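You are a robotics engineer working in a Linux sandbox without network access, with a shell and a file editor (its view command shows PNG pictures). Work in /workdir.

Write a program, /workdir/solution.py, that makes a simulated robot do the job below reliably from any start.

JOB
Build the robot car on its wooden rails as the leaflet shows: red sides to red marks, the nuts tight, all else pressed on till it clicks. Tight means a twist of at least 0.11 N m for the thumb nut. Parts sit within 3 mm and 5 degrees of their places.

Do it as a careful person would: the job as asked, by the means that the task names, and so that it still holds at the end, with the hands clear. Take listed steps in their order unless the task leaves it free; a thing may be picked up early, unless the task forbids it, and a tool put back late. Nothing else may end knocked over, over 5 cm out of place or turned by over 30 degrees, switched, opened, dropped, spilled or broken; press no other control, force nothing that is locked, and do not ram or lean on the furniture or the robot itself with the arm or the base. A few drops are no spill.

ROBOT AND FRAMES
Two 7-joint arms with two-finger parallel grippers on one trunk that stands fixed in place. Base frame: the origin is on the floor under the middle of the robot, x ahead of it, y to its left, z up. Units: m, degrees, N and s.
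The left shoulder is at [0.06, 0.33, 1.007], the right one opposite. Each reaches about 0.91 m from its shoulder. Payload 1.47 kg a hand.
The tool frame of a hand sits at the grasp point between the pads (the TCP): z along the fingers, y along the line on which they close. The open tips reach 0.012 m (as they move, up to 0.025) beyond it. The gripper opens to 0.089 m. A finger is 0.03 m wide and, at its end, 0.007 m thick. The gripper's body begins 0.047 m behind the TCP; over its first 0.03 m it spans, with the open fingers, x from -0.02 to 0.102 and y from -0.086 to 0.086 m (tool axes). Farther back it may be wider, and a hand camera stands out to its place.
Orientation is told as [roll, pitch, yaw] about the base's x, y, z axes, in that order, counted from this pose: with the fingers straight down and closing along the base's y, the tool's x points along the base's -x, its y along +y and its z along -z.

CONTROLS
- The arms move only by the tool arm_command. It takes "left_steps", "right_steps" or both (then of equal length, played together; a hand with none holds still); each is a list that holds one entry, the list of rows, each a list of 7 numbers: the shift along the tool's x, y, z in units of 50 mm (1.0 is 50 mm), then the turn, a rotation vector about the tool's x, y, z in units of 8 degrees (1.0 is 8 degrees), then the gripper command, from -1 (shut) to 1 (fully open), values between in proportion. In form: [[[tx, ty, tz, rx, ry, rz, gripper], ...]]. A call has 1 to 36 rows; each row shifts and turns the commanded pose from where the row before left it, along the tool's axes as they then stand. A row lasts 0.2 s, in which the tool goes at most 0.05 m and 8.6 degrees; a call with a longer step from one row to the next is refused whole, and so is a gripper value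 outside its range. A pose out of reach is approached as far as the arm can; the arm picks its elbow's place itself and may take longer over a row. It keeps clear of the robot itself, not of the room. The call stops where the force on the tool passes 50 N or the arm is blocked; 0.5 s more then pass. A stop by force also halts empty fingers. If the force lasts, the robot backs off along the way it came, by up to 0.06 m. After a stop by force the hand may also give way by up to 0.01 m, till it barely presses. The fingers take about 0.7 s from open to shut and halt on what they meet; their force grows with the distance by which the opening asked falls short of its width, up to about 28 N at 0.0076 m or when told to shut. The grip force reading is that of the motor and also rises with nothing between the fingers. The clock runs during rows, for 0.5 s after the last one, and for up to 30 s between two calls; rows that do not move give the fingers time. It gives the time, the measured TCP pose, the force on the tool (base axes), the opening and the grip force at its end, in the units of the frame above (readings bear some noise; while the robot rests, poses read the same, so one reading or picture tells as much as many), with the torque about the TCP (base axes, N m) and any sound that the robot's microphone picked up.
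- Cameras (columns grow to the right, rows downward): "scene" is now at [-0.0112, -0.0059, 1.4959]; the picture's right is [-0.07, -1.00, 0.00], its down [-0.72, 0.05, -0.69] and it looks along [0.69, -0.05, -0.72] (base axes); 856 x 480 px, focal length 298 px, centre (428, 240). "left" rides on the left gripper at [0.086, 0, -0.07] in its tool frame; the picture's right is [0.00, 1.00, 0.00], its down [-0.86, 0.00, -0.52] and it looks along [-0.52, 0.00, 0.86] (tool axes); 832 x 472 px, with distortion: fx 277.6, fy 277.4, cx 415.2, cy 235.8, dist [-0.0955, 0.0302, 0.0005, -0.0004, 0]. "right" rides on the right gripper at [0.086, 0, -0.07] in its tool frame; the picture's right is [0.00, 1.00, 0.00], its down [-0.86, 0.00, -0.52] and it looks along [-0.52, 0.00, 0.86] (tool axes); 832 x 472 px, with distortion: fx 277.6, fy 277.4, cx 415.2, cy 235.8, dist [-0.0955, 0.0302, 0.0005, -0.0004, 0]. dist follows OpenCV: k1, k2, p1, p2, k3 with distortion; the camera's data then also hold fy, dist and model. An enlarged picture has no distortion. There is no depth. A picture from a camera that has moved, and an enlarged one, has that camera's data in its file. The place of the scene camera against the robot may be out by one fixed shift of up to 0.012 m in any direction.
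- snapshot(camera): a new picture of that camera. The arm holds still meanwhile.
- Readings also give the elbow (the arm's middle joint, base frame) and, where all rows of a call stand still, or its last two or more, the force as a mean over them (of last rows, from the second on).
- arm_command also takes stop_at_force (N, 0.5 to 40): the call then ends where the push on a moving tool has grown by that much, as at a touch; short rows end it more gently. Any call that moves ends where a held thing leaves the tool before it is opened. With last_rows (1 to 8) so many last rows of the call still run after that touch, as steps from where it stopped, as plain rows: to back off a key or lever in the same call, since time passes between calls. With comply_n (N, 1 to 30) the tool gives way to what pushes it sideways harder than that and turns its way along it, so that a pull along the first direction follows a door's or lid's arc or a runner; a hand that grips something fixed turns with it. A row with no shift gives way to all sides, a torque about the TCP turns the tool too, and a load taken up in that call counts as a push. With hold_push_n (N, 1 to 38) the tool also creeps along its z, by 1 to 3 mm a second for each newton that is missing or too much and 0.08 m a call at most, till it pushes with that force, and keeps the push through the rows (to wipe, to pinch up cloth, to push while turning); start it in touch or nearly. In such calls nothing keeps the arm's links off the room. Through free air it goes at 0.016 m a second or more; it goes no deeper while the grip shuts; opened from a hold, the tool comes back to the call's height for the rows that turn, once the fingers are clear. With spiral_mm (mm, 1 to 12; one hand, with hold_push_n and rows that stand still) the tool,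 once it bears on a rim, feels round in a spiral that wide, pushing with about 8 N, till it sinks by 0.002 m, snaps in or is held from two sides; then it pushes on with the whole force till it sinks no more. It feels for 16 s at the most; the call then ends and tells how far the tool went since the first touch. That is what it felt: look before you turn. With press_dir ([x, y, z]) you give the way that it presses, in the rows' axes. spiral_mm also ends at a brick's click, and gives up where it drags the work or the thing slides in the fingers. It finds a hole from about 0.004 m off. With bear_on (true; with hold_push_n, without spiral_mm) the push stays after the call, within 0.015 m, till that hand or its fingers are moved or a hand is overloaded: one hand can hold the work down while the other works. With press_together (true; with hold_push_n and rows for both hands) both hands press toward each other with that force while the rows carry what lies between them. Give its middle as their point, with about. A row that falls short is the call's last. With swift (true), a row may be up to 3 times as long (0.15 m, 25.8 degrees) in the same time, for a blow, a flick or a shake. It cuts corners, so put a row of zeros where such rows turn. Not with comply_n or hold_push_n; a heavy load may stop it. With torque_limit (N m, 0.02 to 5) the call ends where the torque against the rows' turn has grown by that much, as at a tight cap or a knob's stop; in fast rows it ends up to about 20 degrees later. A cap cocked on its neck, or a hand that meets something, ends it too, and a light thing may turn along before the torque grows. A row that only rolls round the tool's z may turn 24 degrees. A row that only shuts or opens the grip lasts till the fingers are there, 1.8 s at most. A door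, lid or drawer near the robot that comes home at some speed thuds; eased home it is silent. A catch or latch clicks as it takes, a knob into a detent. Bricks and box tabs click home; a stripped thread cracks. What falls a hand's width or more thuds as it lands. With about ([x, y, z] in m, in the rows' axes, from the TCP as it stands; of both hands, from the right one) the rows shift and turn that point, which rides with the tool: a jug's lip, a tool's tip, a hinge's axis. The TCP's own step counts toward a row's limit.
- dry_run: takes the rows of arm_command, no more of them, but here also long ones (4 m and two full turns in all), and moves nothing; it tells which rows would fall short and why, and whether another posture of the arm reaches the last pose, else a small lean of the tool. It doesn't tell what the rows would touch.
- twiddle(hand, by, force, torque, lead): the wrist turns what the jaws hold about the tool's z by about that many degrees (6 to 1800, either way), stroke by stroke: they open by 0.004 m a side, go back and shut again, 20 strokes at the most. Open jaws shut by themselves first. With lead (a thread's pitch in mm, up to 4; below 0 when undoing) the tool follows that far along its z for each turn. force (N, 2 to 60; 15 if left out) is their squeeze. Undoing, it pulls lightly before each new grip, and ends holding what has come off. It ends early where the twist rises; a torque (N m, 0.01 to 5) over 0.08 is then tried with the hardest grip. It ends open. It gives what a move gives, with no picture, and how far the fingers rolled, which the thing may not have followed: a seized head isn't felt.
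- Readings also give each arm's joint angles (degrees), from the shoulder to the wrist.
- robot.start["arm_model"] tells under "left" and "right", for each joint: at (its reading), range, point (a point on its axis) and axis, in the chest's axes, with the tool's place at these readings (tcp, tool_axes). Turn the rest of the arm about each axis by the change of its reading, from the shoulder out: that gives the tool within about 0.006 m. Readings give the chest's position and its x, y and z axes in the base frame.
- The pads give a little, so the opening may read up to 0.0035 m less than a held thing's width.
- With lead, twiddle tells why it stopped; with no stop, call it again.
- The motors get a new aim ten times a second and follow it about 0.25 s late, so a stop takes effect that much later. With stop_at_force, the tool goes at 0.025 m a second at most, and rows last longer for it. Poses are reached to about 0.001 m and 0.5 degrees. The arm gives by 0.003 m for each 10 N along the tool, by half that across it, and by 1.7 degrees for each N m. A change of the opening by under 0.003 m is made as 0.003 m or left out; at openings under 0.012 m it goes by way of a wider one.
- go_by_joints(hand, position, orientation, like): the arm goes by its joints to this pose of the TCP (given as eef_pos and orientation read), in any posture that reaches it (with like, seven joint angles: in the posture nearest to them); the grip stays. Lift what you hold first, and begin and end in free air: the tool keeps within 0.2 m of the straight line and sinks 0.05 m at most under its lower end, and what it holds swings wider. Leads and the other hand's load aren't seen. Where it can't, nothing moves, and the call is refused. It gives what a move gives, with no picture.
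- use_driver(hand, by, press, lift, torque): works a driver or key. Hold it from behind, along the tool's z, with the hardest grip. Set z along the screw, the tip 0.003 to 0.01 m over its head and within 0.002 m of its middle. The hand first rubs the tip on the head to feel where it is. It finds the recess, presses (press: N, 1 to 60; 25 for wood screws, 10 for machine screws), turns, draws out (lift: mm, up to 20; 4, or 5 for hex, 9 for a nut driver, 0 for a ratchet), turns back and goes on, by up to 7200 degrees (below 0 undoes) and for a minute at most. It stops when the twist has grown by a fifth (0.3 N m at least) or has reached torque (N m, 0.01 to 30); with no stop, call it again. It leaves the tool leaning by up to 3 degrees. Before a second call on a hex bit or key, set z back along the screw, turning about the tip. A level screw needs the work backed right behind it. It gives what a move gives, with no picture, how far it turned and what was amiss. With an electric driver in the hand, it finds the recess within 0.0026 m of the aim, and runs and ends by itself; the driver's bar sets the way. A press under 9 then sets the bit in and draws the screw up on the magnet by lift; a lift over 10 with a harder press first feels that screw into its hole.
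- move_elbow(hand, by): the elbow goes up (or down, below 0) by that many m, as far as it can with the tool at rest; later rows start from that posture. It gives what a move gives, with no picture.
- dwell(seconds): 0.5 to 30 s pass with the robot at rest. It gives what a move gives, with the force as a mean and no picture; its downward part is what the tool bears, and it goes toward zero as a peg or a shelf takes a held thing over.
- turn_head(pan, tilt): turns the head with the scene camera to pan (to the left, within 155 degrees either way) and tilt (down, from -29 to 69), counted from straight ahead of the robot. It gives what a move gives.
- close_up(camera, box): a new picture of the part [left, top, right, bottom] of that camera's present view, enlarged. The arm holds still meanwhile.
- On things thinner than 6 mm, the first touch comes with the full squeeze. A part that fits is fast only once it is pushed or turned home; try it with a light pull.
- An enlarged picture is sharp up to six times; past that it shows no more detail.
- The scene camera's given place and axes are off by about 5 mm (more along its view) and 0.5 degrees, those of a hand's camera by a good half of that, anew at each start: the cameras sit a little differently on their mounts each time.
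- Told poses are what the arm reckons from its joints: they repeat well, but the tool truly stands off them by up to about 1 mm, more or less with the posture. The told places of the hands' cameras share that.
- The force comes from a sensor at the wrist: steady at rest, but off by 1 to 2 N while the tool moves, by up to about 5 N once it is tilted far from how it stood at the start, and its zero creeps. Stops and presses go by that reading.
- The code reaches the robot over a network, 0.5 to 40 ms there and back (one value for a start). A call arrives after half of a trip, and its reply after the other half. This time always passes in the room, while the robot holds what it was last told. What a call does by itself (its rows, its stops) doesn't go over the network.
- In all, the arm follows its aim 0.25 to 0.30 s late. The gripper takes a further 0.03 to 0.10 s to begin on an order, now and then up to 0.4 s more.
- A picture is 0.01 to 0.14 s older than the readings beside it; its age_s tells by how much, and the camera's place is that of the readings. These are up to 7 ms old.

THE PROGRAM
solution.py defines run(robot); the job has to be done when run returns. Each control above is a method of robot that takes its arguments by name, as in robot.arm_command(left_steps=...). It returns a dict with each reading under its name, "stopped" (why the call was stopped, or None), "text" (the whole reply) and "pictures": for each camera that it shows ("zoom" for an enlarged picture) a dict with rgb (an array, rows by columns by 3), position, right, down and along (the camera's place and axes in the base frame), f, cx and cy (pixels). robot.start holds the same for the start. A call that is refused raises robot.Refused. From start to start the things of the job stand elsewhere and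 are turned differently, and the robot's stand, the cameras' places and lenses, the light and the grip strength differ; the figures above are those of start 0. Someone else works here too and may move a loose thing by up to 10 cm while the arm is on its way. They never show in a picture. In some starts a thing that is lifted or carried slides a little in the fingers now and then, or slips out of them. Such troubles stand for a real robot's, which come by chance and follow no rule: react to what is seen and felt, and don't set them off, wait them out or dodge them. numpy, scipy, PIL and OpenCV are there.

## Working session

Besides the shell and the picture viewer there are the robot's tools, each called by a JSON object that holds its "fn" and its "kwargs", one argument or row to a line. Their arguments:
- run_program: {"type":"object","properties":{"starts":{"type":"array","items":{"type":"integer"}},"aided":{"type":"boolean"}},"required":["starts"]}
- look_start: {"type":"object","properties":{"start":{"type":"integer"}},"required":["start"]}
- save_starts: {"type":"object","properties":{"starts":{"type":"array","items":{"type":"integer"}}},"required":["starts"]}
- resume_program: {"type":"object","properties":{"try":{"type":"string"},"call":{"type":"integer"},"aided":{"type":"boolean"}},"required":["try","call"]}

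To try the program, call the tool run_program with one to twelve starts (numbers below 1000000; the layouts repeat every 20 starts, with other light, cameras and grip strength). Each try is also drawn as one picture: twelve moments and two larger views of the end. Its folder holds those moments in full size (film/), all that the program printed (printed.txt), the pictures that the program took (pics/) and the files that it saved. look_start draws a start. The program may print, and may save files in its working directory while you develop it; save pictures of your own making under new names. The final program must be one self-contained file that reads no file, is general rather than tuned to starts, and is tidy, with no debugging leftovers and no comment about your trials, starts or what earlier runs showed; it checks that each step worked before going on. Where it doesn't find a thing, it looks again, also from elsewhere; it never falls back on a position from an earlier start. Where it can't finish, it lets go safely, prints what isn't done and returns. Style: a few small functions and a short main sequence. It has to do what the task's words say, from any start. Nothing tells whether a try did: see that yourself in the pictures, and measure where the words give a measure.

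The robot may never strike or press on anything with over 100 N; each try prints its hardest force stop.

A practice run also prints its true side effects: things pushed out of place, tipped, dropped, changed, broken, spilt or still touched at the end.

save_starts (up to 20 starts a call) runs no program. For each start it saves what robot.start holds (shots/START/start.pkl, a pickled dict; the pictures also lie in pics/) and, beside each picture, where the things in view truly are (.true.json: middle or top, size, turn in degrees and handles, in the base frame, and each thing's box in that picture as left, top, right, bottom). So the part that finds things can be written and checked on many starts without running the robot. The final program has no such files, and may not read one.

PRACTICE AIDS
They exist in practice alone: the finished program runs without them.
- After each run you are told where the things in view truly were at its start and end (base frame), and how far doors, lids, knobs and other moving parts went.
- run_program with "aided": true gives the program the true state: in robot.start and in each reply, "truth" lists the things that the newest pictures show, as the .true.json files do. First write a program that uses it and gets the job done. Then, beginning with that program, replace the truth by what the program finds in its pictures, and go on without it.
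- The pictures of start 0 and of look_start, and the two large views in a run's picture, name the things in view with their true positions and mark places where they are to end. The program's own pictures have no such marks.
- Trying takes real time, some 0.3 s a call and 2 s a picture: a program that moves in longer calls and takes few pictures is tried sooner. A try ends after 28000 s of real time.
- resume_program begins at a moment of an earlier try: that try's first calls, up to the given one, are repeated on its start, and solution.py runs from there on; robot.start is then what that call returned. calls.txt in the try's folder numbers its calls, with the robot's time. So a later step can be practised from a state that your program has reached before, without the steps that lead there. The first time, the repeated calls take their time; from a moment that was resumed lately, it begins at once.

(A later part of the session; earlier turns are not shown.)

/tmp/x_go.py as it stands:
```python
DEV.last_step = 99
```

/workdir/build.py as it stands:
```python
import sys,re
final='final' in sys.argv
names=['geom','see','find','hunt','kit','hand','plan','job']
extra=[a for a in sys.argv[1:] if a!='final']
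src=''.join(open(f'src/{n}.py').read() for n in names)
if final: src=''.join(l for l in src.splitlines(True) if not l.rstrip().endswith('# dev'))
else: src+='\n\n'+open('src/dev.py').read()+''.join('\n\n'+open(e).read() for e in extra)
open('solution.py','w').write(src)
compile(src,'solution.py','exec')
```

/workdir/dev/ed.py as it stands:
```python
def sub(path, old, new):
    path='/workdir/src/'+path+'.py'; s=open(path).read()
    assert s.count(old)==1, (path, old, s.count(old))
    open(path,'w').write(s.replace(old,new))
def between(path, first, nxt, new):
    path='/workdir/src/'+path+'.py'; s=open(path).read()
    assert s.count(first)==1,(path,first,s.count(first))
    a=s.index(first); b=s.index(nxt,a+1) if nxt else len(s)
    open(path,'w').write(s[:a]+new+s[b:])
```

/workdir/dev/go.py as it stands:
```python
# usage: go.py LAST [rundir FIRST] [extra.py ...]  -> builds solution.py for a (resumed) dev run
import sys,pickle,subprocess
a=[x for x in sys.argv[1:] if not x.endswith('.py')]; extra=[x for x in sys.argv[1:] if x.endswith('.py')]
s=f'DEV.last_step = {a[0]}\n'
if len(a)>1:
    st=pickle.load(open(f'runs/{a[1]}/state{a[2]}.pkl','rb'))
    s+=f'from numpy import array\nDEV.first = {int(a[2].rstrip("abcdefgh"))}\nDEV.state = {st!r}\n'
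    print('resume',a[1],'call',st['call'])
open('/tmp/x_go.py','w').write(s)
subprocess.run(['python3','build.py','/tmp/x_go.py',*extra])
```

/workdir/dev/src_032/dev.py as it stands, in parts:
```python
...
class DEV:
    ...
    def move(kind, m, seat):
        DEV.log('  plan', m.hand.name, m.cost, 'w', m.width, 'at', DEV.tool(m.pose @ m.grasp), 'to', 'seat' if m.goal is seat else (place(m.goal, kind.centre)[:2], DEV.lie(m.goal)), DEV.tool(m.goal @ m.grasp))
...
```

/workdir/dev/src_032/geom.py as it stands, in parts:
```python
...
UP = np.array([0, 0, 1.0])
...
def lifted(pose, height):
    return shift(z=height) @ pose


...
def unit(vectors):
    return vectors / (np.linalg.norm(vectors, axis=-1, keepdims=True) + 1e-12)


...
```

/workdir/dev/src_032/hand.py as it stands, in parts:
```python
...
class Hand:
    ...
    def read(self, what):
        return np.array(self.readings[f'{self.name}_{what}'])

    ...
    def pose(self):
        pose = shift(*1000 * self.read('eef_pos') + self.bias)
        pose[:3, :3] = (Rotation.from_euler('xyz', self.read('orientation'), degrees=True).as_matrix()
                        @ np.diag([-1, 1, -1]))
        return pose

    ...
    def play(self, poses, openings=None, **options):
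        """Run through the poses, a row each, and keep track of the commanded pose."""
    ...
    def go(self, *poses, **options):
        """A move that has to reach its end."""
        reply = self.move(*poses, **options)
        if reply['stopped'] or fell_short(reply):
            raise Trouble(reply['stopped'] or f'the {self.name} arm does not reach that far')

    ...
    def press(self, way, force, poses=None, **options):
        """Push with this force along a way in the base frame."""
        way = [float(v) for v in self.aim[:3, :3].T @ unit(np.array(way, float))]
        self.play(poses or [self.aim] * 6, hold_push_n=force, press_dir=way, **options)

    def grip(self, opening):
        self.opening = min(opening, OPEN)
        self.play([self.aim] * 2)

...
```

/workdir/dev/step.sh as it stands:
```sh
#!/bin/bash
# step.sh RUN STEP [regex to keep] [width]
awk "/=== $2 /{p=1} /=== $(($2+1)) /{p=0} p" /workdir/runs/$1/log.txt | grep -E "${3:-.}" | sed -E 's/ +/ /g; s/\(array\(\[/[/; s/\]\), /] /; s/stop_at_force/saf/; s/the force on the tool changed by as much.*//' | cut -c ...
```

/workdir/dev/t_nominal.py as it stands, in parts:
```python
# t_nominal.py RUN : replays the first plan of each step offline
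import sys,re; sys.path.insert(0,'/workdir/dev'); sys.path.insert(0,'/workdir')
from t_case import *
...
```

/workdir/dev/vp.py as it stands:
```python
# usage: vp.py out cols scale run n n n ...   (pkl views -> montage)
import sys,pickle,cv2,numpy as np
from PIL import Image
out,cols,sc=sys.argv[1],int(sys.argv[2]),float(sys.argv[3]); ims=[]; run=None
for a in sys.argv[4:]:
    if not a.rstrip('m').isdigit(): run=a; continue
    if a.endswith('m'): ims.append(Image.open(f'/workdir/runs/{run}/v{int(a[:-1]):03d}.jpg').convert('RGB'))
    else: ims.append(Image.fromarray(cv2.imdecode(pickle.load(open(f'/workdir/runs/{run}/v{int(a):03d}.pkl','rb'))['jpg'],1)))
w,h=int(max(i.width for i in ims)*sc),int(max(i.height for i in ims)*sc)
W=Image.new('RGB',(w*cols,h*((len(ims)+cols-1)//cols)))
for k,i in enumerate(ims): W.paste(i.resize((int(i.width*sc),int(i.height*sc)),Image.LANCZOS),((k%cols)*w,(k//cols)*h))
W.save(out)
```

```bash
cd /workdir && sed -n 446,470p runs/036_start54/log.txt | cut -c1-250; echo; sed -n 443,462p runs/036_start55/log.txt | cut -c1-250; echo; sed -n 520,536p runs/036_start56/log.txt | cut -c1-250
```

```text
[1791]   look 163 [ 0.01  0.35 -0.43] 0.76
[1795]   gripped 61.7 62.0 28.1 [-0.3 -0.4  0.9] [ 0.12  0.14 -0.02]
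[1799]   slid 164 [-0.17 -0.05 -0.1   0.02  0.92 -0.78] 0.94
[1799]   sight 164 car [719.24 -57.83 782.79   0.03   0.04  -0.75] 0.82 138 off [  0.28 -11.75  84.57  -1.4   -0.12   0.56]
[1803]   slid 165 [-0.23 -0.04  0.2  -0.01  0.12  0.14] 0.81
[1803]   slid 165 [-0.24 -0.04  0.21 -0.12  0.12  0.18] 0.82
[1803]   slid 165 [-0.24  0.05  0.21 -2.45  0.16  0.22] 0.81
[1803]   sight 165 car [719.24 -57.83 783.4    0.     0.    -0.75] 0.0 274 off [  0.23 -13.96  -1.03   0.19   0.28   0.1 ]
[1808]   short [ 0.13 -4.    0.1 ]
[1815]     l {'stop_at_force': 4} [715.07 -20.33 846.51] F [ 0.6  0.3 -0.2] T [-0.06  0.04 -0.02] gap 0.0 in row 7 (left hand): the force on the tool changed by as much as w {}
[1817]     l {'hold_push_n': 6, 'bear_on': True} [715.47 -20.63 846.41] F [-0.9  1.7  5.9] T [-0.03  0.07 -0.03] gap 0.0  {}
[1819]     l {'hold_push_n': 12, 'bear_on': True} [715.47 -20.63 846.21] F [-5.1  3.9 12.7] T [ 0.05  0.13 -0.02] gap 0.0  {}
[1820]     l {'hold_push_n': 18, 'bear_on': True} [715.57 -20.73 846.01] F [-8.6  5.7 18.5] T [0.1  0.19 0.01] gap 0.0  {}
[1821]     r {'stop_at_force': 4} [ 769.29 -136.44  806.41] F [ 0.6 -0.8 -0.2] T [0.09 0.04 0.09] gap 61.7 in row 2 (left hand): the force on the tool passed its limit at 50  {}
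[1821]   short [-0.18 -3.69  0.3 ]
[1823]     r {'hold_push_n': 14} [ 771.49 -132.04  806.01] F [ -3.7 -12.5   2.1] T [0.   0.   0.25] gap 61.7  {}
[1823]   short [ 1.98  0.55 -0.18]
[1825]     r {'hold_push_n': 22} [ 771.79 -129.54  806.61] F [ -7.8 -20.5   4.5] T [-0.07  0.14  0.33] gap 61.7  {'heard': 'snap'}
[1825]   short [2.25 2.91 0.36]
[1829] === 20 call 1067 wall 2664 cpu 209 MB 539

[1806]   slid 154 [-0.45  0.    0.66 -0.06  0.84  0.38] 0.96
[1806]   sight 154 car [717.65 -55.21 781.71   0.04   0.01  -0.34] 0.87 123 off [ 1.4  12.74 85.72  0.95 -0.24 -0.28]
[1810]   slid 155 [-0.15  0.01  0.15 -0.01  0.16  0.  ] 0.93
[1810]   sight 155 car [717.65 -55.21 783.86   0.     0.    -0.34] 0.0 274 off [ 0.2  13.7  -2.16  0.14 -0.19 -0.23]
[1814]   short [ 0.53  3.52 -0.29]
[1821]     r {'stop_at_force': 4} [711.03 -89.53 845.47] F [ 0.8  0.5 -0.7] T [-0.08  0.04 -0.04] gap 0.0 in row 8 (right hand): the force on the tool changed by as much as  {}
[1823]     r {'hold_push_n': 6, 'bear_on': True} [711.23 -89.43 845.27] F [-2.1 -1.5  6.1] T [-0.18  0.09 -0.09] gap 0.0  {}
[1825]     r {'hold_push_n': 12, 'bear_on': True} [711.23 -89.33 845.07] F [-5.1 -3.4 12.5] T [-0.26  0.13 -0.1 ] gap 0.0  {}
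[1827]     r {'hold_push_n': 18, 'bear_on': True} [711.33 -89.23 844.97] F [-7.6 -5.1 17.8] T [-0.33  0.15 -0.12] gap 0.0  {}
[1829]     l {'stop_at_force': 4} [769.27  19.1  806.44] F [0.2 1.  0.2] T [0.09 0.02 0.03] gap 61.6 in row 5 (left hand): the force on the tool changed by as much as w {}
[1829]   short [0.08 0.31 0.52]
[1830]     l {'hold_push_n': 14} [770.17  18.6  805.64] F [-1.   1.3  1.4] T [0.15 0.07 0.  ] gap 61.6 in row 3 (right hand): the force on the tool passed its limit at 50 {}
[1830]   short [ 0.92 -0.03 -0.37]
[1832]     l {'hold_push_n': 22} [771.17  15.9  805.84] F [-12.   20.5   7.3] T [ 0.31  0.18 -0.23] gap 61.6  {'heard': 'snap'}
[1832]   short [ 1.88 -2.44 -0.31]
[1836] === 19 call 1057 wall 2574 cpu 212 MB 492
[1844] find right wheel 156 1  0.66[ 808. -207.  782.]
[1852]  inspect 158 [0.54, 0.58, 0.57] [ 807.68 -206.08  780.16] up -z tilt 14 x@-180 0.58
[1852]   plan right 0.81 w 62.0 at (802,-217,794 lean -0 yaw -90 roll -26) to seat (769,-129,805 lean -0 yaw -90 roll -25)
[1860]   look 160 [ 0.15  0.25 -1.39] 0.89

[1854]     l {'stop_at_force': 2.5} [770.19  27.98 806.7 ] F [-0.4  0.5 -0.4] T [ 0.02 -0.06  0.  ] gap 61.6 in row 8 (left hand): the force on the tool changed by as much as w {}
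[1854]   short [-0.2  10.84  0.29]
[1857]     l {'hold_push_n': 8} [770.99  18.38 807.1 ] F [-1.6  7.3  1.5] T [ 0.13 -0.06 -0.07] gap 61.6  {}
[1857]   short [0.61 1.37 0.63]
[1865]     r {'hold_push_n': 6, 'bear_on': True} [714.13 -92.65 843.13] F [-1.8  0.1  6.1] T [-0.08 -0.06 -0.04] gap 0.0  {}
[1867]     r {'hold_push_n': 12, 'bear_on': True} [714.23 -92.35 842.63] F [-5.  -0.6 12.3] T [-0.09 -0.02 -0.02] gap 0.0  {}
[1869]     r {'hold_push_n': 18, 'bear_on': True} [714.43 -92.15 841.83] F [-7.2 -1.4 18.4] T [-0.11  0.01  0.  ] gap 0.0  {}
[1870]   short [ 0.21 -0.52 -1.08]
[1872]     l {'hold_push_n': 14} [771.29  15.88 805.5 ] F [-2.8 14.   0.9] T [ 0.19 -0.05 -0.08] gap 61.6  {}
[1872]   short [ 0.99 -1.12 -0.94]
[1874]     l {'hold_push_n': 22} [771.69  14.28 806.6 ] F [-7.2 21.1  4.3] T [ 0.28  0.03 -0.13] gap 61.6  {'heard': 'snap'}
[1874]   short [ 1.38 -2.62  0.11]
[1877]     l {} [767.99  14.98 831.3 ] F [-0.3  0.  -0.6] T [ 0.   -0.11 -0.03] gap 68.4 in row 6 (right hand): the force on the tool passed its limit at 50 {}
[1877] === 19 call 956 wall 2175 cpu 662 MB 581
[1885] find right wheel 323 1  0.66[ 809. -207.  778.]
[1892]  inspect 325 [0.48, 0.5, 0.52] [ 809.42 -208.71  782.85] up -z tilt 16 x@180 0.54
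[1892]   plan right 0.81 w 62.0 at (804,-220,795 lean -1 yaw -91 roll -24) to seat (770,-131,806 lean -0 yaw -90 roll -25)
```

```bash
cd /workdir && ls runs/036_start54 | grep -v '^v[0-9]' | head -30; tail -14 runs/036_start54/calls.txt | cut -c1-420
```

```text
calls.txt
film
film.png
log.txt
pics
printed.txt
solution.py
state0.pkl
state1.pkl
state10.pkl
state11.pkl
state12.pkl
state13.pkl
state14.pkl
state15.pkl
state16.pkl
state17.pkl
state18.pkl
state19.pkl
state2.pkl
state20.pkl
state3.pkl
state4.pkl
state5.pkl
state6.pkl
state7.pkl
state8.pkl
state9.pkl
1056 1809.6 s arm_command
1057 1813.0 s arm_command
1058 1815.0 s arm_command
1059 1816.8 s arm_command
1060 1818.6 s arm_command
1061 1820.4 s arm_command
1062 1821.2 s arm_command
1063 1823.0 s arm_command
1064 1824.8 s arm_command
1065 1825.6 s arm_command
1066 1827.2 s arm_command
1067 1829.1 s arm_command
1068 1832.7 s arm_command
1069 1836.5 s arm_command
```

```bash
cd /workdir && cat > dev/x_bear.py <<'EOF'
def show(tag, hand, r):
    print(tag, f"t {r['clock']:.1f}", hand.pose[:3, 3], 'F', hand.read('wrist_force'), 'T', hand.read('wrist_torque'), 'gap', hand.gap, 'grip', hand.read('grip_force'), r['stopped'] or '')
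def hook(job):
    left, right = job.hands
    left.opening, right.opening = 0, 50
    left.aim, right.aim = left.pose, right.pose
    for force in 6, 12, 18:
        left.press(-UP, force, bear_on=True); show('press', left, left.readings)
    for k in range(24):
        r = right.play([right.aim] * (1 + k % 3)); show(k, left, r)
        if r['stopped']: print(r['text'][:900]); break
DEV.hook = hook
EOF
python3 dev/go.py 99 036_start54 19 dev/x_bear.py
```

```text
resume 036_start54 call 1034
```

{"fn": "resume_program", "kwargs": {
  "try": "036_start54",
  "call": 1058
}}

```text
start 54: the program ran to its end; ended at 1822 s after 4 calls; force stops 1, the hardest at 50 N; side effects: rv wheel r is still touched; rv deck is still touched; picture: runs/037_start54/film.png
truly, at the start (base frame, m): gear motor middle [0.607, 0.085, 0.762], turned 177.0 degrees; gear motor middle [0.606, -0.195, 0.762], turned 3.0 degrees; long spacer middle [0.712, 0.08, 0.769], turned -90.0 degrees; long spacer middle [0.712, -0.19, 0.769], turned -90.0 degrees; long spacer middle [0.712, 0.13, 0.769], turned -90.0 degrees; long spacer middle [0.712, -0.24, 0.769], turned -90.0 degrees; upper deck middle [0.774, 0.235, 0.77], turned -90.0 degrees; motor strap middle [0.587, 0.15, 0.763], turned -90.0 degrees; motor strap middle [0.587, -0.26, 0.763], turned -90.0 degrees; green power pack middle [0.652, -0.27, 0.765], turned -90.0 degrees; motor driver unit middle [0.652, 0.16, 0.764], turned -90.0 degrees; headlight bar middle [0.586, -0.355, 0.764], turned -90.0 degrees; thumb nut middle [0.747, -0.32, 0.757], turned -90.0 degrees; thumb nut middle [0.747, -0.37, 0.757], turned -90.0 degrees; thumb nut middle [0.697, -0.32, 0.757], turned -90.0 degrees; thumb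 nut middle [0.697, -0.37, 0.757], turned -90.0 degrees
truly, at the end (base frame, m): gear motor middle [0.756, -0.018, 0.795], turned 90.0 degrees; gear motor middle [0.755, -0.099, 0.795], turned -64.0 degrees; long spacer middle [0.672, -0.013, 0.801], turned -90.0 degrees; long spacer middle [0.671, -0.103, 0.801], turned -103.0 degrees; long spacer middle [0.8, -0.021, 0.801], turned -92.0 degrees; long spacer middle [0.799, -0.097, 0.801], turned -86.0 degrees; upper deck middle [0.735, -0.059, 0.827], turned -91.0 degrees; motor strap middle [0.758, -0.024, 0.797], turned -91.0 degrees; motor strap middle [0.757, -0.094, 0.797], turned -91.0 degrees; green power pack middle [0.702, -0.058, 0.799], turned -91.0 degrees; motor driver unit middle [0.667, -0.058, 0.799], turned -91.0 degrees; headlight bar middle [0.634, -0.057, 0.797], turned -90.0 degrees; thumb nut middle [0.799, -0.097, 0.828], turned -106.0 degrees; thumb nut middle [0.671, -0.103, 0.828], turned -145.0 degrees; thumb nut middle [0.8, -0.021, 0.828], turned -125.0 degrees; thumb nut middle [0.672, -0.013, 0.828], turned -139.0 degrees
press t 1817.2 [714.55 -20.38 846.55] F [-1.8  2.   6.8] T [ 0.01  0.04 -0.02] gap 0.0 grip 20.1 
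press t 1819.0 [714.55 -20.48 846.45] F [-5.3  3.8 12.7] T [ 0.06  0.12 -0.02] gap 0.0 grip 20.6 
press t 1820.7 [714.65 -20.48 846.25] F [-8.7  5.7 18.4] T [0.12 0.17 0.01] gap 0.0 grip 20.2 
0 t 1821.7 [715.45 -20.78 846.35] F [1.3 0.3 0.5] T [-0.11  0.   -0.03] gap 0.0 grip 0.1 stopped in row 1 (left hand): the force on the tool passed its limit at 50 N (the readings are from after the stop); the commanded pose is now the measured one
clock: 1821.7
left_eef_pos: [0.7149, -0.0214, 0.8465]
left_orientation: [25.8, 0.4, -90.4]
left_wrist_force: [1.3, 0.3, 0.5]
left_mean force: [-9.24, 5.8, 19.04]
left_wrist_torque: [-0.11, 0.0, -0.03]
left_finger_gap: 0.0
left_grip_force: 0.1
left_joint angles: [49.1, 50.7, -26.3, 75.7, 9.2, 35.3, 118.5]
left_elbow: [0.2461, 0.1509, 1.156]
right_eef_pos: [0.7692, -0.1368, 0.8066]
right_orientation: [-25.3, -1.4, 89.4]
right_wrist_force: [0.7, -1.0, -0.2]
right_mean force: [0.99, -1.14, -0.3]
right_wrist_torque: [0.12, 0.04, 0.1]
right_finger_gap: 0.0617
right_grip_force: 28.0
right_joint angles: [166.7, -58.3, -136.6, 78.0, -64.2, 41.2, 142.5]
right_elbow: [0.331, -0.3571, 1.1278]
right joints allow a turn about the tool's z of: [40.0, -320.0]
chest position: [0.0, -0.0001, 1.0071]
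chest axes: [[1.0, 0.0, -0.0001], [0.0, 1.0, 0.0], [0.0001, 0.0, 1.0]]
head pan, tilt: [-4.4, 46.2]
stops s
```

```bash
cd /workdir && cat > dev/x_bear.py <<'EOF'
def hook(job):
    left, right = job.hands
    left.opening, right.opening = 0, 50
    left.aim, right.aim = left.pose, right.pose
    top = left.pose
    for rep in range(3):
      for mode in 'servo', 'servo-open', 'place', 'place-open':
        left.go(lifted(top, 8)); left.grip(14 if 'open' in mode else 0)
        left.move(lifted(top, -4), stride=2, stop_at_force=4)
        stop = None
        if 'servo' in mode:
            for force in 6, 12, 18: left.press(-UP, force, bear_on=True)
        else:
            for _ in range(6):
                lack = 18 - left.read('wrist_force')[2]
                if lack < 2: break
                stop = left.move(lifted(left.aim, -min(lack / 8, 1.2)), settle=1)['stopped']
        F = [left.read('wrist_force')]
        for k in range(12):
            if stop: break
            r = right.play([right.aim] * (1 + k % 3)); stop = r['stopped']; F.append(left.read('wrist_force'))
        left.aim = left.pose
        print(mode, 'STOP' if stop else 'ok', len(F), F[0], np.array(F)[1:, 2].round().astype(int), left.pose[:3, 3])
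DEV.hook = hook
EOF
python3 dev/go.py 99 036_start54 19 dev/x_bear.py
```

```text
resume 036_start54 call 1034
```

{"fn": "resume_program", "kwargs": {
  "try": "036_start54",
  "call": 1058
}}

```text
start 54: the program ran to its end; ended at 2052 s after 215 calls; force stops 5, the hardest at 50 N; side effects: rv wheel r is still touched; rv deck is still touched; picture: runs/038_start54/film.png
truly, at the start (base frame, m): gear motor middle [0.607, 0.085, 0.762], turned 177.0 degrees; gear motor middle [0.606, -0.195, 0.762], turned 3.0 degrees; long spacer middle [0.712, 0.08, 0.769], turned -90.0 degrees; long spacer middle [0.712, -0.19, 0.769], turned -90.0 degrees; long spacer middle [0.712, 0.13, 0.769], turned -90.0 degrees; long spacer middle [0.712, -0.24, 0.769], turned -90.0 degrees; upper deck middle [0.774, 0.235, 0.77], turned -90.0 degrees; motor strap middle [0.587, 0.15, 0.763], turned -90.0 degrees; motor strap middle [0.587, -0.26, 0.763], turned -90.0 degrees; green power pack middle [0.652, -0.27, 0.765], turned -90.0 degrees; motor driver unit middle [0.652, 0.16, 0.764], turned -90.0 degrees; headlight bar middle [0.586, -0.355, 0.764], turned -90.0 degrees; thumb nut middle [0.747, -0.32, 0.757], turned -90.0 degrees; thumb nut middle [0.747, -0.37, 0.757], turned -90.0 degrees; thumb nut middle [0.697, -0.32, 0.757], turned -90.0 degrees; thumb nut middle [0.697, -0.37, 0.757], turned -90.0 degrees
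truly, at the end (base frame, m): gear motor middle [0.757, -0.019, 0.794], turned 90.0 degrees; gear motor middle [0.755, -0.1, 0.794], turned -5.0 degrees; long spacer middle [0.673, -0.013, 0.801], turned -91.0 degrees; long spacer middle [0.672, -0.104, 0.801], turned -103.0 degrees; long spacer middle [0.801, -0.022, 0.801], turned -92.0 degrees; long spacer middle [0.8, -0.098, 0.801], turned -86.0 degrees; upper deck middle [0.736, -0.06, 0.826], turned -91.0 degrees; motor strap middle [0.759, -0.024, 0.797], turned -91.0 degrees; motor strap middle [0.758, -0.094, 0.797], turned -91.0 degrees; motor driver unit middle [0.667, -0.058, 0.798], turned -91.0 degrees; headlight bar middle [0.635, -0.058, 0.797], turned -90.0 degrees; thumb nut middle [0.8, -0.098, 0.828], turned -106.0 degrees; thumb nut middle [0.801, -0.022, 0.828], turned -125.0 degrees; thumb nut middle [0.673, -0.013, 0.828], turned -139.0 degrees; grey receiver unit middle [0.724, -0.059, 0.834], turned -91.0 degrees; stub aerial middle [0.784, -0.06, 0.866], turned -91.0 degrees
servo STOP 3 [-9.1  5.7 18.3] [18  1] [715.65 -21.18 846.35]
servo-open ok 13 [-4.9  2.5 16.7] [18 18  6 16 19 19 19 18 18 18 18 18] [716.85 -22.98 841.05]
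place ok 13 [-3.5  2.4  7.6] [6 7 6 6 8 6 7 7 7 6 6 7] [717.45 -18.58 845.75]
place-open ok 13 [-4.1  2.8  7.7] [5 6 6 5 6 6 5 5 6 4 6 4] [712.85 -21.48 846.15]
servo ok 13 [0.9 0.8 0.5] [2 2 2 2 2 2 2 2 2 2 2 2] [715.15 -19.58 846.75]
servo-open ok 13 [0.2 0.5 1.5] [2 2 2 2 2 2 2 2 2 2 2 2] [717.55 -21.58 842.45]
place ok 13 [-2.8  1.3  7.4] [ 7  7  7  7  7  7  7  7  6  6  8 11] [715.05 -20.48 845.75]
place-open ok 13 [-4.1  2.7  7.6] [ 7  7  7  7  7  7  8 10  8  7  7  8] [713.55 -20.98 849.55]
servo ok 13 [ 1.2  0.3 -0.4] [ 1  1  1  1  1  1  1  1  1  1 -1  2] [714.95 -19.68 846.85]
servo-open STOP 4 [ 0.5 -1.   6.3] [15 18 18] [718.25 -22.88 840.65]
place ok 13 [-3.8  2.4  7.6] [13  7  7  8  6  6  7  7  7  7  6  6] [717.25 -17.88 845.75]
place-open ok 13 [-3.3  2.   7.3] [7 7 7 7 7 7 7 7 6 6 7 7] [713.45 -20.68 849.75]
```

```bash
cd /workdir && cat > dev/x_bear.py <<'EOF'
def hook(job):
    left, right = job.hands
    left.opening, right.opening = 0, 50
    left.aim, right.aim = left.pose, right.pose
    top = left.pose
    for rep in range(3):
      for forces, way in ((5, 9), -UP), ((6, 12), -UP), ((6, 12, 18), np.array([-0.45, 0.25, -1])):
        left.go(lifted(top, 8)); left.grip(0)
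        left.move(lifted(top, -4), stride=2, stop_at_force=4)
        stop = None
        for force in forces:
            left.press(way, force, bear_on=True); stop = stop or left.readings['stopped']
        F = [left.read('wrist_force')]
        for k in range(14):
            if stop: break
            r = right.play([right.aim] * (1 + k % 3)); stop = r['stopped']; F.append(left.read('wrist_force'))
        left.aim = left.pose
        print(forces, 'STOP' if stop else 'ok', len(F), F[0], np.array(F)[1:, 2].round().astype(int), left.pose[:3, 3])
DEV.hook = hook
EOF
python3 dev/go.py 99 036_start54 19 dev/x_bear.py
```

```text
resume 036_start54 call 1034
```

{"fn": "resume_program", "kwargs": {
  "try": "036_start54",
  "call": 1058
}}

```text
start 54: the program ran to its end; ended at 1988 s after 161 calls; force stops 1, the hardest at 50 N; side effects: rv wheel r is still touched; rv deck is still touched; picture: runs/039_start54/film.png
truly, at the start (base frame, m): gear motor middle [0.607, 0.085, 0.762], turned 177.0 degrees; gear motor middle [0.606, -0.195, 0.762], turned 3.0 degrees; long spacer middle [0.712, 0.08, 0.769], turned -90.0 degrees; long spacer middle [0.712, -0.19, 0.769], turned -90.0 degrees; long spacer middle [0.712, 0.13, 0.769], turned -90.0 degrees; long spacer middle [0.712, -0.24, 0.769], turned -90.0 degrees; upper deck middle [0.774, 0.235, 0.77], turned -90.0 degrees; motor strap middle [0.587, 0.15, 0.763], turned -90.0 degrees; motor strap middle [0.587, -0.26, 0.763], turned -90.0 degrees; green power pack middle [0.652, -0.27, 0.765], turned -90.0 degrees; motor driver unit middle [0.652, 0.16, 0.764], turned -90.0 degrees; headlight bar middle [0.586, -0.355, 0.764], turned -90.0 degrees; thumb nut middle [0.747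, -0.32, 0.757], turned -90.0 degrees; thumb nut middle [0.747, -0.37, 0.757], turned -90.0 degrees; thumb nut middle [0.697, -0.32, 0.757], turned -90.0 degrees; thumb nut middle [0.697, -0.37, 0.757], turned -90.0 degrees
truly, at the end (base frame, m): gear motor middle [0.757, -0.018, 0.794], turned 90.0 degrees; gear motor middle [0.755, -0.099, 0.794], turned -5.0 degrees; long spacer middle [0.673, -0.012, 0.8], turned -91.0 degrees; long spacer middle [0.671, -0.103, 0.8], turned -103.0 degrees; long spacer middle [0.801, -0.021, 0.8], turned -92.0 degrees; long spacer middle [0.799, -0.097, 0.8], turned -86.0 degrees; upper deck middle [0.736, -0.059, 0.826], turned -91.0 degrees; motor strap middle [0.759, -0.024, 0.796], turned -91.0 degrees; motor strap middle [0.758, -0.094, 0.796], turned -91.0 degrees; motor driver unit middle [0.667, -0.058, 0.797], turned -91.0 degrees; headlight bar middle [0.635, -0.057, 0.796], turned -90.0 degrees; thumb nut middle [0.8, -0.097, 0.827], turned -106.0 degrees; thumb nut middle [0.801, -0.021, 0.827], turned -125.0 degrees; thumb nut middle [0.673, -0.013, 0.827], turned -139.0 degrees; grey receiver unit middle [0.724, -0.059, 0.833], turned -91.0 degrees; stub aerial middle [0.784, -0.059, 0.865], turned -91.0 degrees
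(5, 9) ok 15 [-3.2  2.9  8.9] [9 9 9 9 9 9 9 9 9 9 9 9 9 9] [715.15 -20.68 846.55]
(6, 12) STOP 2 [-6.7  3.6 12.8] [1] [713.85 -19.28 846.65]
(6, 12, 18) ok 15 [ 8.2 -3.5 15.1] [15 15 16 17 17 18 18 18 18 18 18 18 18 18] [709.55 -19.88 844.85]
(5, 9) ok 15 [-4.1  3.4  9.1] [9 9 9 9 9 9 9 8 9 8 8 8 8 8] [711.45 -20.58 845.75]
(6, 12) ok 15 [-6.   3.8 11.8] [12 12 12 12 12 12 12 12 12 12 12 12 12 12] [715.15 -20.28 845.55]
(6, 12, 18) ok 15 [ 0.9 -2.1 18.3] [18 18 19 20 21 21 21 21 21 21 21 21 21 21] [705.45 -18.28 843.25]
(5, 9) ok 15 [-3.5  2.6  9. ] [9 9 9 9 9 9 9 9 9 9 9 9 8 9] [711.45 -19.08 846.05]
(6, 12) ok 15 [-5.4  2.5 11.1] [11 11 11 11 11 11 11 11 11 11 11 11 11 11] [713.85 -21.18 844.75]
(6, 12, 18) ok 15 [ 1.2 -2.6 17.8] [18 18 18 18 18 18 18 18 18 18 18 18 18 18] [708.35 -18.18 843.45]
```

```bash
cd /workdir && python3 - <<'EOF'
import sys; sys.path.insert(0,'/workdir/dev')
from ed import sub, between
sub('job','''        for force in 6, 12, 18:
            hand.press(-UP, force, bear_on=True)
''','''        inward = unit((hand.shoulder - pose[:3, 3]) * [1, 1, 0])  # pushing straight down, the arm would skid outward
        for force in 5, 10:
            hand.press(0.25 * inward - UP, force, bear_on=True)
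''')
EOF
sh dev/step.sh 036_start52 19 '.' 210 | head -48; sh dev/step.sh 036_start52 3 '.' 210 | head -30
```

```text
[1373] === 19 call 806 wall 1531 cpu 377 MB 571
[1381] find right wheel 251 1 0.58[ 812. -206. 782.]
[1389] inspect 253 [0.54, 0.54, 0.56] [ 810.86 -205.28 780.49] up -z tilt 20 x@180 0.56
[1389] plan right 0.82 w 62.0 at (806,-216,795 lean -1 yaw -91 roll -20) to seat (770,-130,807 lean -0 yaw -91 roll -25)
[1399] look 255 [ 0. -0.43 -0.37] 0.86
[1402] gripped 61.6 62.0 28.0 [-1.1 0.1 0. ] [0.53 0.15 0.11]
[1407] slid 256 [-0.39 0.02 -0.23 0.07 1.22 -0.34] 0.93
[1407] sight 256 car [720.77 -55.71 783.13 0.04 -0.04 -0.28] 0.95 135 off [ -1.72 -14.08 84.64 -1.26 -0.09 -0.44]
[1410] slid 257 [-0.11 -0.03 0.1 0.01 0.15 0.06] 0.89
[1410] sight 257 car [720.77 -55.71 783.86 0. 0. -0.28] 0.0 275 off [ 0.7 -14.43 -1.39 0.08 -0.24 -0.1 ]
[1414] r {'saf': 2.5} [ 772.53 -140.1 806.23] F [-1.1 0.7 -0.6] T [-0.07 -0.09 0. ] gap 61.6 in row 8 (right hand): 
[1414] short [ 0.76 -9.72 -0.12]
[1417] r {'hold_push_n': 8} [ 772.53 -130.7 806.73] F [-2.6 -7.2 0.3] T [-0.18 -0.05 0.11] gap 61.6 {}
[1417] short [ 0.76 -0.49 0.32]
[1422] l {} [710.29 -12.04 881.54] F [0. 0.5 0.3] T [-0.09 0.03 -0.04] gap 0.0 {'left hand out of reach, approached as far as the arm can': 'row 13 (row 13: the arm would meet the other arm; short by 0.01 m and
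[1422] TROUBLE right wheel the left arm does not reach that far
[1425] r {} [ 806.73 -208.7 807.83] F [-0.5 0.2 -0.1] T [-0.04 -0.05 0. ] gap 62.1 {'heard': 'pop'}
[1425] slid 258 [ 0.32 -0.08 0.07 0.02 8.83 0.01] 0.47
[1425] slid 258 [-0.39 -0.13 -1.11 -0.02 19.36 0.23] 0.89
[1429] r {'saf': 2.5} [ 807.59 -223.09 792.59] F [-0.5 0.5 0.6] T [-0.1 -0.1 -0.04] gap 62.1 in row 14 (right hand): 
[1429] down [ 0.79 -0.87 0.31] [-0.5 0.5 0.6]
[1441] car 259 0.45 [721.81 -58.87 784.94 0.12 -0.04 -0.74] 0.91
[1441] find right wheel 261 1 0.58[ 812. -208. 782.]
[1456] inspect 263 [0.56, 0.55, 0.53] [ 811.08 -206.06 780.51] up +z tilt 0 x@2 0.48
[1456] plan right 0.99 w 62.0 at (807,-217,795 lean 0 yaw -88 roll -18) to seat (771,-133,807 lean 0 yaw -91 roll -33)
[1464] look 265 [-0.38 -0.02 -0.33] 0.85
[1467] gripped 61.3 62.0 27.9 [-0.6 0.4 0.3] [-0.14 -0.26 0.01]
[1472] slid 266 [-0.67 -0.01 -0.19 0.04 0.36 -0.05] 0.92
[1472] sight 266 car [721.06 -56.77 783.35 -0.01 -0.01 -0.68] 0.94 101 off [ 0.77 -16.72 84.65 -0.26 0.22 -0.26]
[1475] slid 267 [-0.21 -0.02 0.23 -0.01 0.23 -0.01] 0.91
[1475] sight 267 car [720.75 -57.5 784. -0. -0.01 -0.55] 0.63 51 off [ 0.62 -14.11 -1.18 -0.05 -0.31 -0.02]
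[1480] short [ 0.75 -4.61 -0.27]
[1487] l {'saf': 4} [716.64 -21.79 846.9 ] F [-0.1 0.4 1. ] T [-0.05 0.02 -0.02] gap 0.0 in row 8 (left hand): 
[1489] l {'hold_push_n': 6, 'bear_on': True} [716.84 -21.89 846.8 ] F [-0.8 1.1 6. ] T [-0.02 0.01 -0.02] gap 0.0 {}
[1491] l {'hold_push_n': 12, 'bear_on': True} [717.14 -21.69 846.4 ] F [-4.6 2.8 12.6] T [ 0.08 0.02 -0.01] gap 0.0 {}
[1492] l {'hold_push_n': 18, 'bear_on': True} [717.44 -21.69 846.3 ] F [-8.2 4.9 18.3] T [0.13 0.09 0. ] gap 0.0 {}
[1494] short [-0.06 -1.25 0.73]
[1496] r {'hold_push_n': 14} [ 770.3 -130.84 806.5 ] F [ -1.7 -13.3 0.8] T [-0.2 -0.04 -0.03] gap 61.3 {}
[1496] short [ 0.68 1.41 -0.06]
[1498] r {'hold_push_n': 22} [ 770.9 -129.84 805.9 ] F [ -4. -21.3 0.7] T [-0.32 -0.02 0.01] gap 61.3 {}
[1498] short [ 1.3 2.25 -0.72]
[1500] r {'hold_push_n': 28} [ 772. -128.54 806.1 ] F [ -4.2 -26.7 1.8] T [-0.39 -0.07 -0.06] gap 61.3 {}
[1500] short [ 2.42 3.47 -0.54]
[1502] TROUBLE right wheel the right wheel does not click
[1503] r {} [ 765.3 -127.84 831.5 ] F [ 0.6 -1.8 -2.3] T [-0.14 0.03 -0.06] gap 61.6 in row 4 (left hand): the force on the tool passed its limit at 50 {}
[1514] car 268 0.41 [723.04 -55.7 785.47 -0.02 -0.03 0.29] 0.8
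[1514] find right wheel 270 1 0.53[ 793. -167. 781.]
[1529] inspect 272 [0.27, 0.25, 0.46] [ 777.5 -118.33 813.8 ] up -x tilt 26 z@0 0.46
[288] === 3 call 173 wall 321 cpu 84 MB 548
[291] find strap 60 8 0.83[ 588. -260. 765.] 0.74[558. 88. 854.] 0.49[ 906. -261. 763.] 0.45[ 585. -335. 763.]
[301] inspect 62 [0.82, 0.8, 0.71] [ 588.4 -260.31 763.94] up +z tilt 0 x@180 0.74
[301] plan right 0.0 w 31.0 at (586,-260,792 lean 25 yaw -0 roll 0) to seat (754,-90,826 lean 25 yaw -0 roll 0)
[306] look 64 [-0.09 -0.16 -0.35] 1.0
[309] gripped 30.8 31.0 28.6 [-0.7 0.2 0. ] [-0.02 -0.29 -0.09]
[315] slid 65 [-0.08 -0.05 -0.12 0.11 -0.4 0.09] 1.0
[315] sight 65 car [718.65 -55.48 783.82 0.05 0.01 -0.29] 0.92 247 off [-1.31 0.57 62.59 -0.16 0.4 0.17]
[318] slid 66 [-0. -0. -0.01 0.04 0.08 0.01] 1.0
[318] sight 66 car [718.66 -55.61 783.58 0.03 -0.04 -0.3 ] 0.88 179 off [ 0.07 -0.04 10.78 -0.16 -0.13 0.18]
[322] short [0.02 0.23 4.22]
[324] r {'saf': 4} [755.82 -90.27 826.86] F [-0.4 0.1 0.9] T [-0.02 -0.07 0.01] gap 30.8 in row 6 (right hand): 
[324] short [0.42 0.53 1.52]
[325] r {'hold_push_n': 14} [755.82 -90.07 825.36] F [-8.3 -2.1 13.8] T [-0.14 0.21 0.1 ] gap 30.8 {}
[325] short [0.7 0.81 0.04]
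[327] r {'hold_push_n': 22} [756.02 -90.27 825.36] F [-15.8 -5.3 22.9] T [-0.22 0.22 0.03] gap 30.8 {'heard': 'snap'}
[327] short [1.11 0.6 0.05]
```

```bash
cd /workdir && sh dev/step.sh 036_start56 17 'find|inspect|plan|TROUBLE|DROP|sight|slid' 190 | head -44; sh dev/step.sh 036_start57 17 'plan|TROUBLE|DROP|sight' 190 | head -30
```

```text
[1176] find antenna 212 1 0.83[ 817. -346. 791.]
[1185] inspect 214 [0.79, 0.11, 0.59] [ 816.56 -343.84 791.52] up +z tilt 0 x@-180 0.65
[1185] plan right 0.03 w 8.0 at (812,-344,808 lean 28 yaw 0 roll 0) to seat (780,-57,883 lean 28 yaw -0 roll -0)
[1203] DROP antenna cut 17 hover 19 at [ 65. -30. 102.9]
[1203] TROUBLE antenna injected
[1209] find antenna 219 4 0.85[743. -98. 818.] 0.70[ 926. -168. 752.] 0.57[818. 105. 788.] 0.57[836. 154. 753.]
[1232] inspect 221 [0.22, 0.28, 0.72] [ 741.35 -100.11 824.37] up +y tilt 10 z@-161 0.72
[1232] plan right 7.58 w 8.05 at (739,-106,850 lean 40 yaw 19 roll -10) to [ 640. , -237.7] 'up -x tilt 0 z@90') (640,-235,779 lean 37 yaw -90 roll 0)
[1256] slid 224 [-0.24 -0.13 0.45 0.55 -1.16 -1.11] 1.0
[1267] find antenna 225 8 1.02[ 640. -236. 753.] 0.63[ 701. -125. 838.] 0.63[ 704. -113. 817.] 0.62[ 769. -190. 830.]
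[1282] inspect 227 [0.2, 0.65, 0.61] [ 642.23 -236.97 752.53] up +x tilt 0 z@90 0.59
[1282] plan right 6.71 w 7.93 at (642,-228,777 lean 15 yaw 90 roll 0) to [ 620. , -237.7] 'up -x tilt 0 z@0') (629,-238,777 lean 15 yaw 0 roll 0)
[1304] slid 230 [ 0.39 -0.02 -0.09 -0.01 -1.72 0.06] 1.0
[1313] find antenna 231 8 1.02[ 618. -239. 754.] 0.61[778. 72. 838.] 0.58[ 798. -254. 755.] 0.54[864. 376. 814.]
[1326] inspect 233 [0.21, 0.75, 0.71] [ 618.39 -237.47 752. ] up -y tilt 0 z@0 0.69
[1326] plan right 2.79 w 8.13 at (616,-237,779 lean -22 yaw 0 roll 0) to seat (756,-58,862 lean 68 yaw 0 roll 0)
[1346] slid 236 [ 0.04 0.01 -0.73 -0.02 -2.48 -0.1 ] 0.98
[1346] sight 236 car [716.39 -57.7 780.95 0. 0. 0.03] 0.0 45 off [ -1.94 -30.01 23.61 -0.2 2.52 0.01]
[1357] slid 238 [ 0.11 0.03 0.11 -0. 0.02 -0.02] 0.96
[1357] sight 238 car [720.03 -57.76 780.95 0. 0. -0.16] 0.0 25 off [ 0.8 -29.79 23.35 0.05 0.17 -0.32]
[1369] slid 240 [-0.28 0.02 0.25 -0.01 -0.42 -0.04] 0.9
[1369] sight 240 car [720.09 -57.91 780.95 0. 0. -0.18] 0.0 21 off [ -0.02 -29.78 22.05 -0.17 0.31 0.17]
[1372] TROUBLE antenna the place of the antenna is not to be seen
[1385] find antenna 244 7 1.05[ 612. -239. 754.] 0.57[898. 415. 754.] 0.59[ 801. -233. 798.] 0.59[ 794. -197. 812.]
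[1405] inspect 246 [0.2, 0.7, 0.73] [ 613.09 -237.91 756.75] up -x tilt 10 z@0 0.74
[1405] plan right 2.83 w 7.92 at (626,-240,779 lean -25 yaw -0 roll -5) to seat (758,-56,877 lean 68 yaw 0 roll 0)
[1428] slid 249 [ 0.2 0.13 1.57 -0.14 0.25 -0.54] 1.0
[1428] sight 249 car [716.17 -56.33 780.95 0. 0. 0.18] 0.0 31 off [ 1.8 -30.77 23.96 -0.69 -0.44 0.06]
[1439] slid 251 [-0.26 0.1 0.54 -0.05 -0.18 -0.13] 0.95
[1439] sight 251 car [720.1 -57.79 780.95 0. 0. -0.18] 0.0 19 off [ 0.37 -29.82 22.29 0.01 0.26 -0.12]
[1450] slid 253 [-0.15 0.02 0.62 -0.04 -0.12 -0.14] 1.0
[1450] sight 253 car [719.97 -57.7 780.95 0. 0. -0.17] 0.0 14 off [ 0.6 -29.63 22.37 0.15 0.31 0.15]
[1453] TROUBLE antenna the place of the antenna is not to be seen
[1460] slid 255 [ 0.03 -0.06 0.09 0.07 0.21 0.17] 1.0
[1470] find antenna 258 5 1.03[ 619. -216. 753.] 0.62[ 751. -147. 872.] 0.60[ 760. -162. 852.] 0.59[769. 43. 857.]
[1491] inspect 260 [0.19, 0.81, 0.76] [ 620.67 -215.57 754.95] up -y tilt 0 z@-30 0.75
[1491] plan right 2.68 w 7.88 at (637,-225,776 lean -7 yaw -30 roll 0) to seat (760,-56,884 lean 83 yaw 0 roll 0)
[1510] slid 263 [-0.19 0.02 0.64 -0.01 -1.78 -0.13] 0.87
[1510] sight 263 car [716.14 -56.08 780.95 0. 0. 0.11] 0.0 31 off [ -0.8 -30.03 23.15 -0.29 1.9 0.09]
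[1521] slid 265 [-0.36 0.3 0.34 -0.04 -1.72 -0.57] 0.83
[1521] sight 265 car [720.07 -57.86 780.95 0. 0. -0.16] 0.0 18 off [ -1.48 -30.55 22.04 -0.49 1.61 0.06]
[1532] slid 267 [-0.18 -0.13 1.01 -0. 0.91 -0.13] 1.0
[1532] sight 267 car [720.08 -57.87 780.95 0. 0. -0.17] 0.0 14 off [ 1.85 -30.17 23.13 -0.25 -0.81 0.01]
[1536] TROUBLE antenna the place of the antenna is not to be seen
[1402] plan right 0.03 w 8.0 at (814,-345,810 lean 28 yaw -0 roll 0) to seat (778,-55,883 lean 28 yaw -0 roll 0)
[1421] DROP antenna cut 21 hover 19 at [ 65. -30. 94.9]
[1421] TROUBLE antenna injected
[1482] plan right 6.01 w 10.76 at (709,-180,779 lean 0 yaw -6 roll -15) to [ 620. , -214.6] 'up -x tilt 0 z@0') (594,-215,780 lean 0 yaw 0 roll 0)
[1496] TROUBLE antenna something is in the way to the antenna
[1517] plan right 8.03 w 8.23 at (740,-177,780 lean 0 yaw -6 roll 0) to [ 620. , -214.91] 'up -x tilt 0 z@0') (625,-215,780 lean 0 yaw 0 roll 0)
[1530] TROUBLE antenna the antenna is not in the fingers
[1550] plan right 7.47 w 10.76 at (724,-180,779 lean 0 yaw -7 roll -15) to [ 620. , -214.7] 'up -x tilt 0 z@0') (608,-215,780 lean 0 yaw 0 roll 0)
[1588] plan right 2.85 w 8.09 at (628,-214,779 lean -15 yaw 0 roll 0) to seat (760,-55,875 lean 75 yaw -0 roll 0)
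[1608] sight 298 car [719.3 -54.7 782.96 0. 0. -0. ] 0.0 39 off [ -0.28 -30.52 23.31 0.16 1.47 0.04]
[1619] sight 300 car [719.08 -55.76 782.96 0. 0. 0.33] 0.0 22 off [ 0.68 -30.1 22.5 -0.03 -0.13 0.1 ]
[1629] sight 302 car [719.12 -55.81 782.96 0. 0. 0.31] 0.0 18 off [ 0.79 -30.03 23.17 0.23 0.05 -0.22]
[1633] TROUBLE antenna the place of the antenna is not to be seen
[1666] plan right 2.83 w 8.05 at (624,-215,780 lean -22 yaw 0 roll 0) to seat (760,-55,871 lean 68 yaw 0 roll 0)
[1686] sight 312 car [719.43 -54.87 782.96 0. 0. 0.01] 0.0 38 off [ -0.8 -29.49 22.8 0.49 2.17 0.03]
[1697] sight 314 car [719.15 -55.83 782.96 0. 0. 0.29] 0.0 22 off [ -0. -29.79 22.94 -0.31 -0.01 -0.26]
[1708] sight 316 car [719.1 -55.8 782.96 0. 0. 0.32] 0.0 20 off [ 0.78 -30.8 22.67 -0.01 0.02 0.21]
[1711] TROUBLE antenna the place of the antenna is not to be seen
[1745] plan right 2.76 w 7.88 at (640,-214,778 lean -7 yaw 0 roll 0) to seat (762,-55,886 lean 82 yaw 0 roll 0)
[1764] sight 326 car [719.33 -54.96 782.96 0. 0. 0.01] 0.0 29 off [ -1.15 -30.67 23.65 0.38 1.53 -0.01]
[1775] sight 328 car [719. -55.84 782.96 0. 0. 0.23] 0.0 16 off [ 1.24 -29.98 23.22 -0.18 -0.13 -0.01]
[1787] sight 330 car [718.91 -55.91 782.96 0. 0. 0.23] 0.0 16 off [ 0.57 -28.85 23.04 0.7 0.21 0.07]
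[1790] TROUBLE antenna the place of the antenna is not to be seen
[1823] plan right 2.76 w 7.88 at (640,-215,778 lean -7 yaw 1 roll 0) to seat (762,-55,886 lean 82 yaw 0 roll 0)
[1843] sight 340 car [719.37 -54.66 782.96 0. 0. 0.03] 0.0 30 off [ -1.07 -30.22 23.48 0.12 1.62 0.14]
[1854] sight 342 car [718.98 -55.83 782.96 0. 0. 0.24] 0.0 15 off [ 0.35 -29.23 22.64 0.16 -0.3 0. ]
[1865] sight 344 car [718.94 -55.78 782.96 0. 0. 0.29] 0.0 18 off [ -1.04 -31.8 20.65 -1.51 3.41 -0.17]
[1869] TROUBLE antenna the place of the antenna is not to be seen
[1900] plan right 2.76 w 7.88 at (642,-215,778 lean -7 yaw 1 roll 0) to seat (762,-55,886 lean 83 yaw 0 roll 0)
[1918] sight 354 car [719.32 -54.79 782.96 0. 0. 0. ] 0.0 31 off [ -0.77 -30.43 23.59 0.16 1.67 0.24]
```

```bash
cd /workdir && python3 dev/vp.py /tmp/a.png 3 0.62 036_start56 236m 238m 240m 263m 265m 249m
```

```text
(no output)
```

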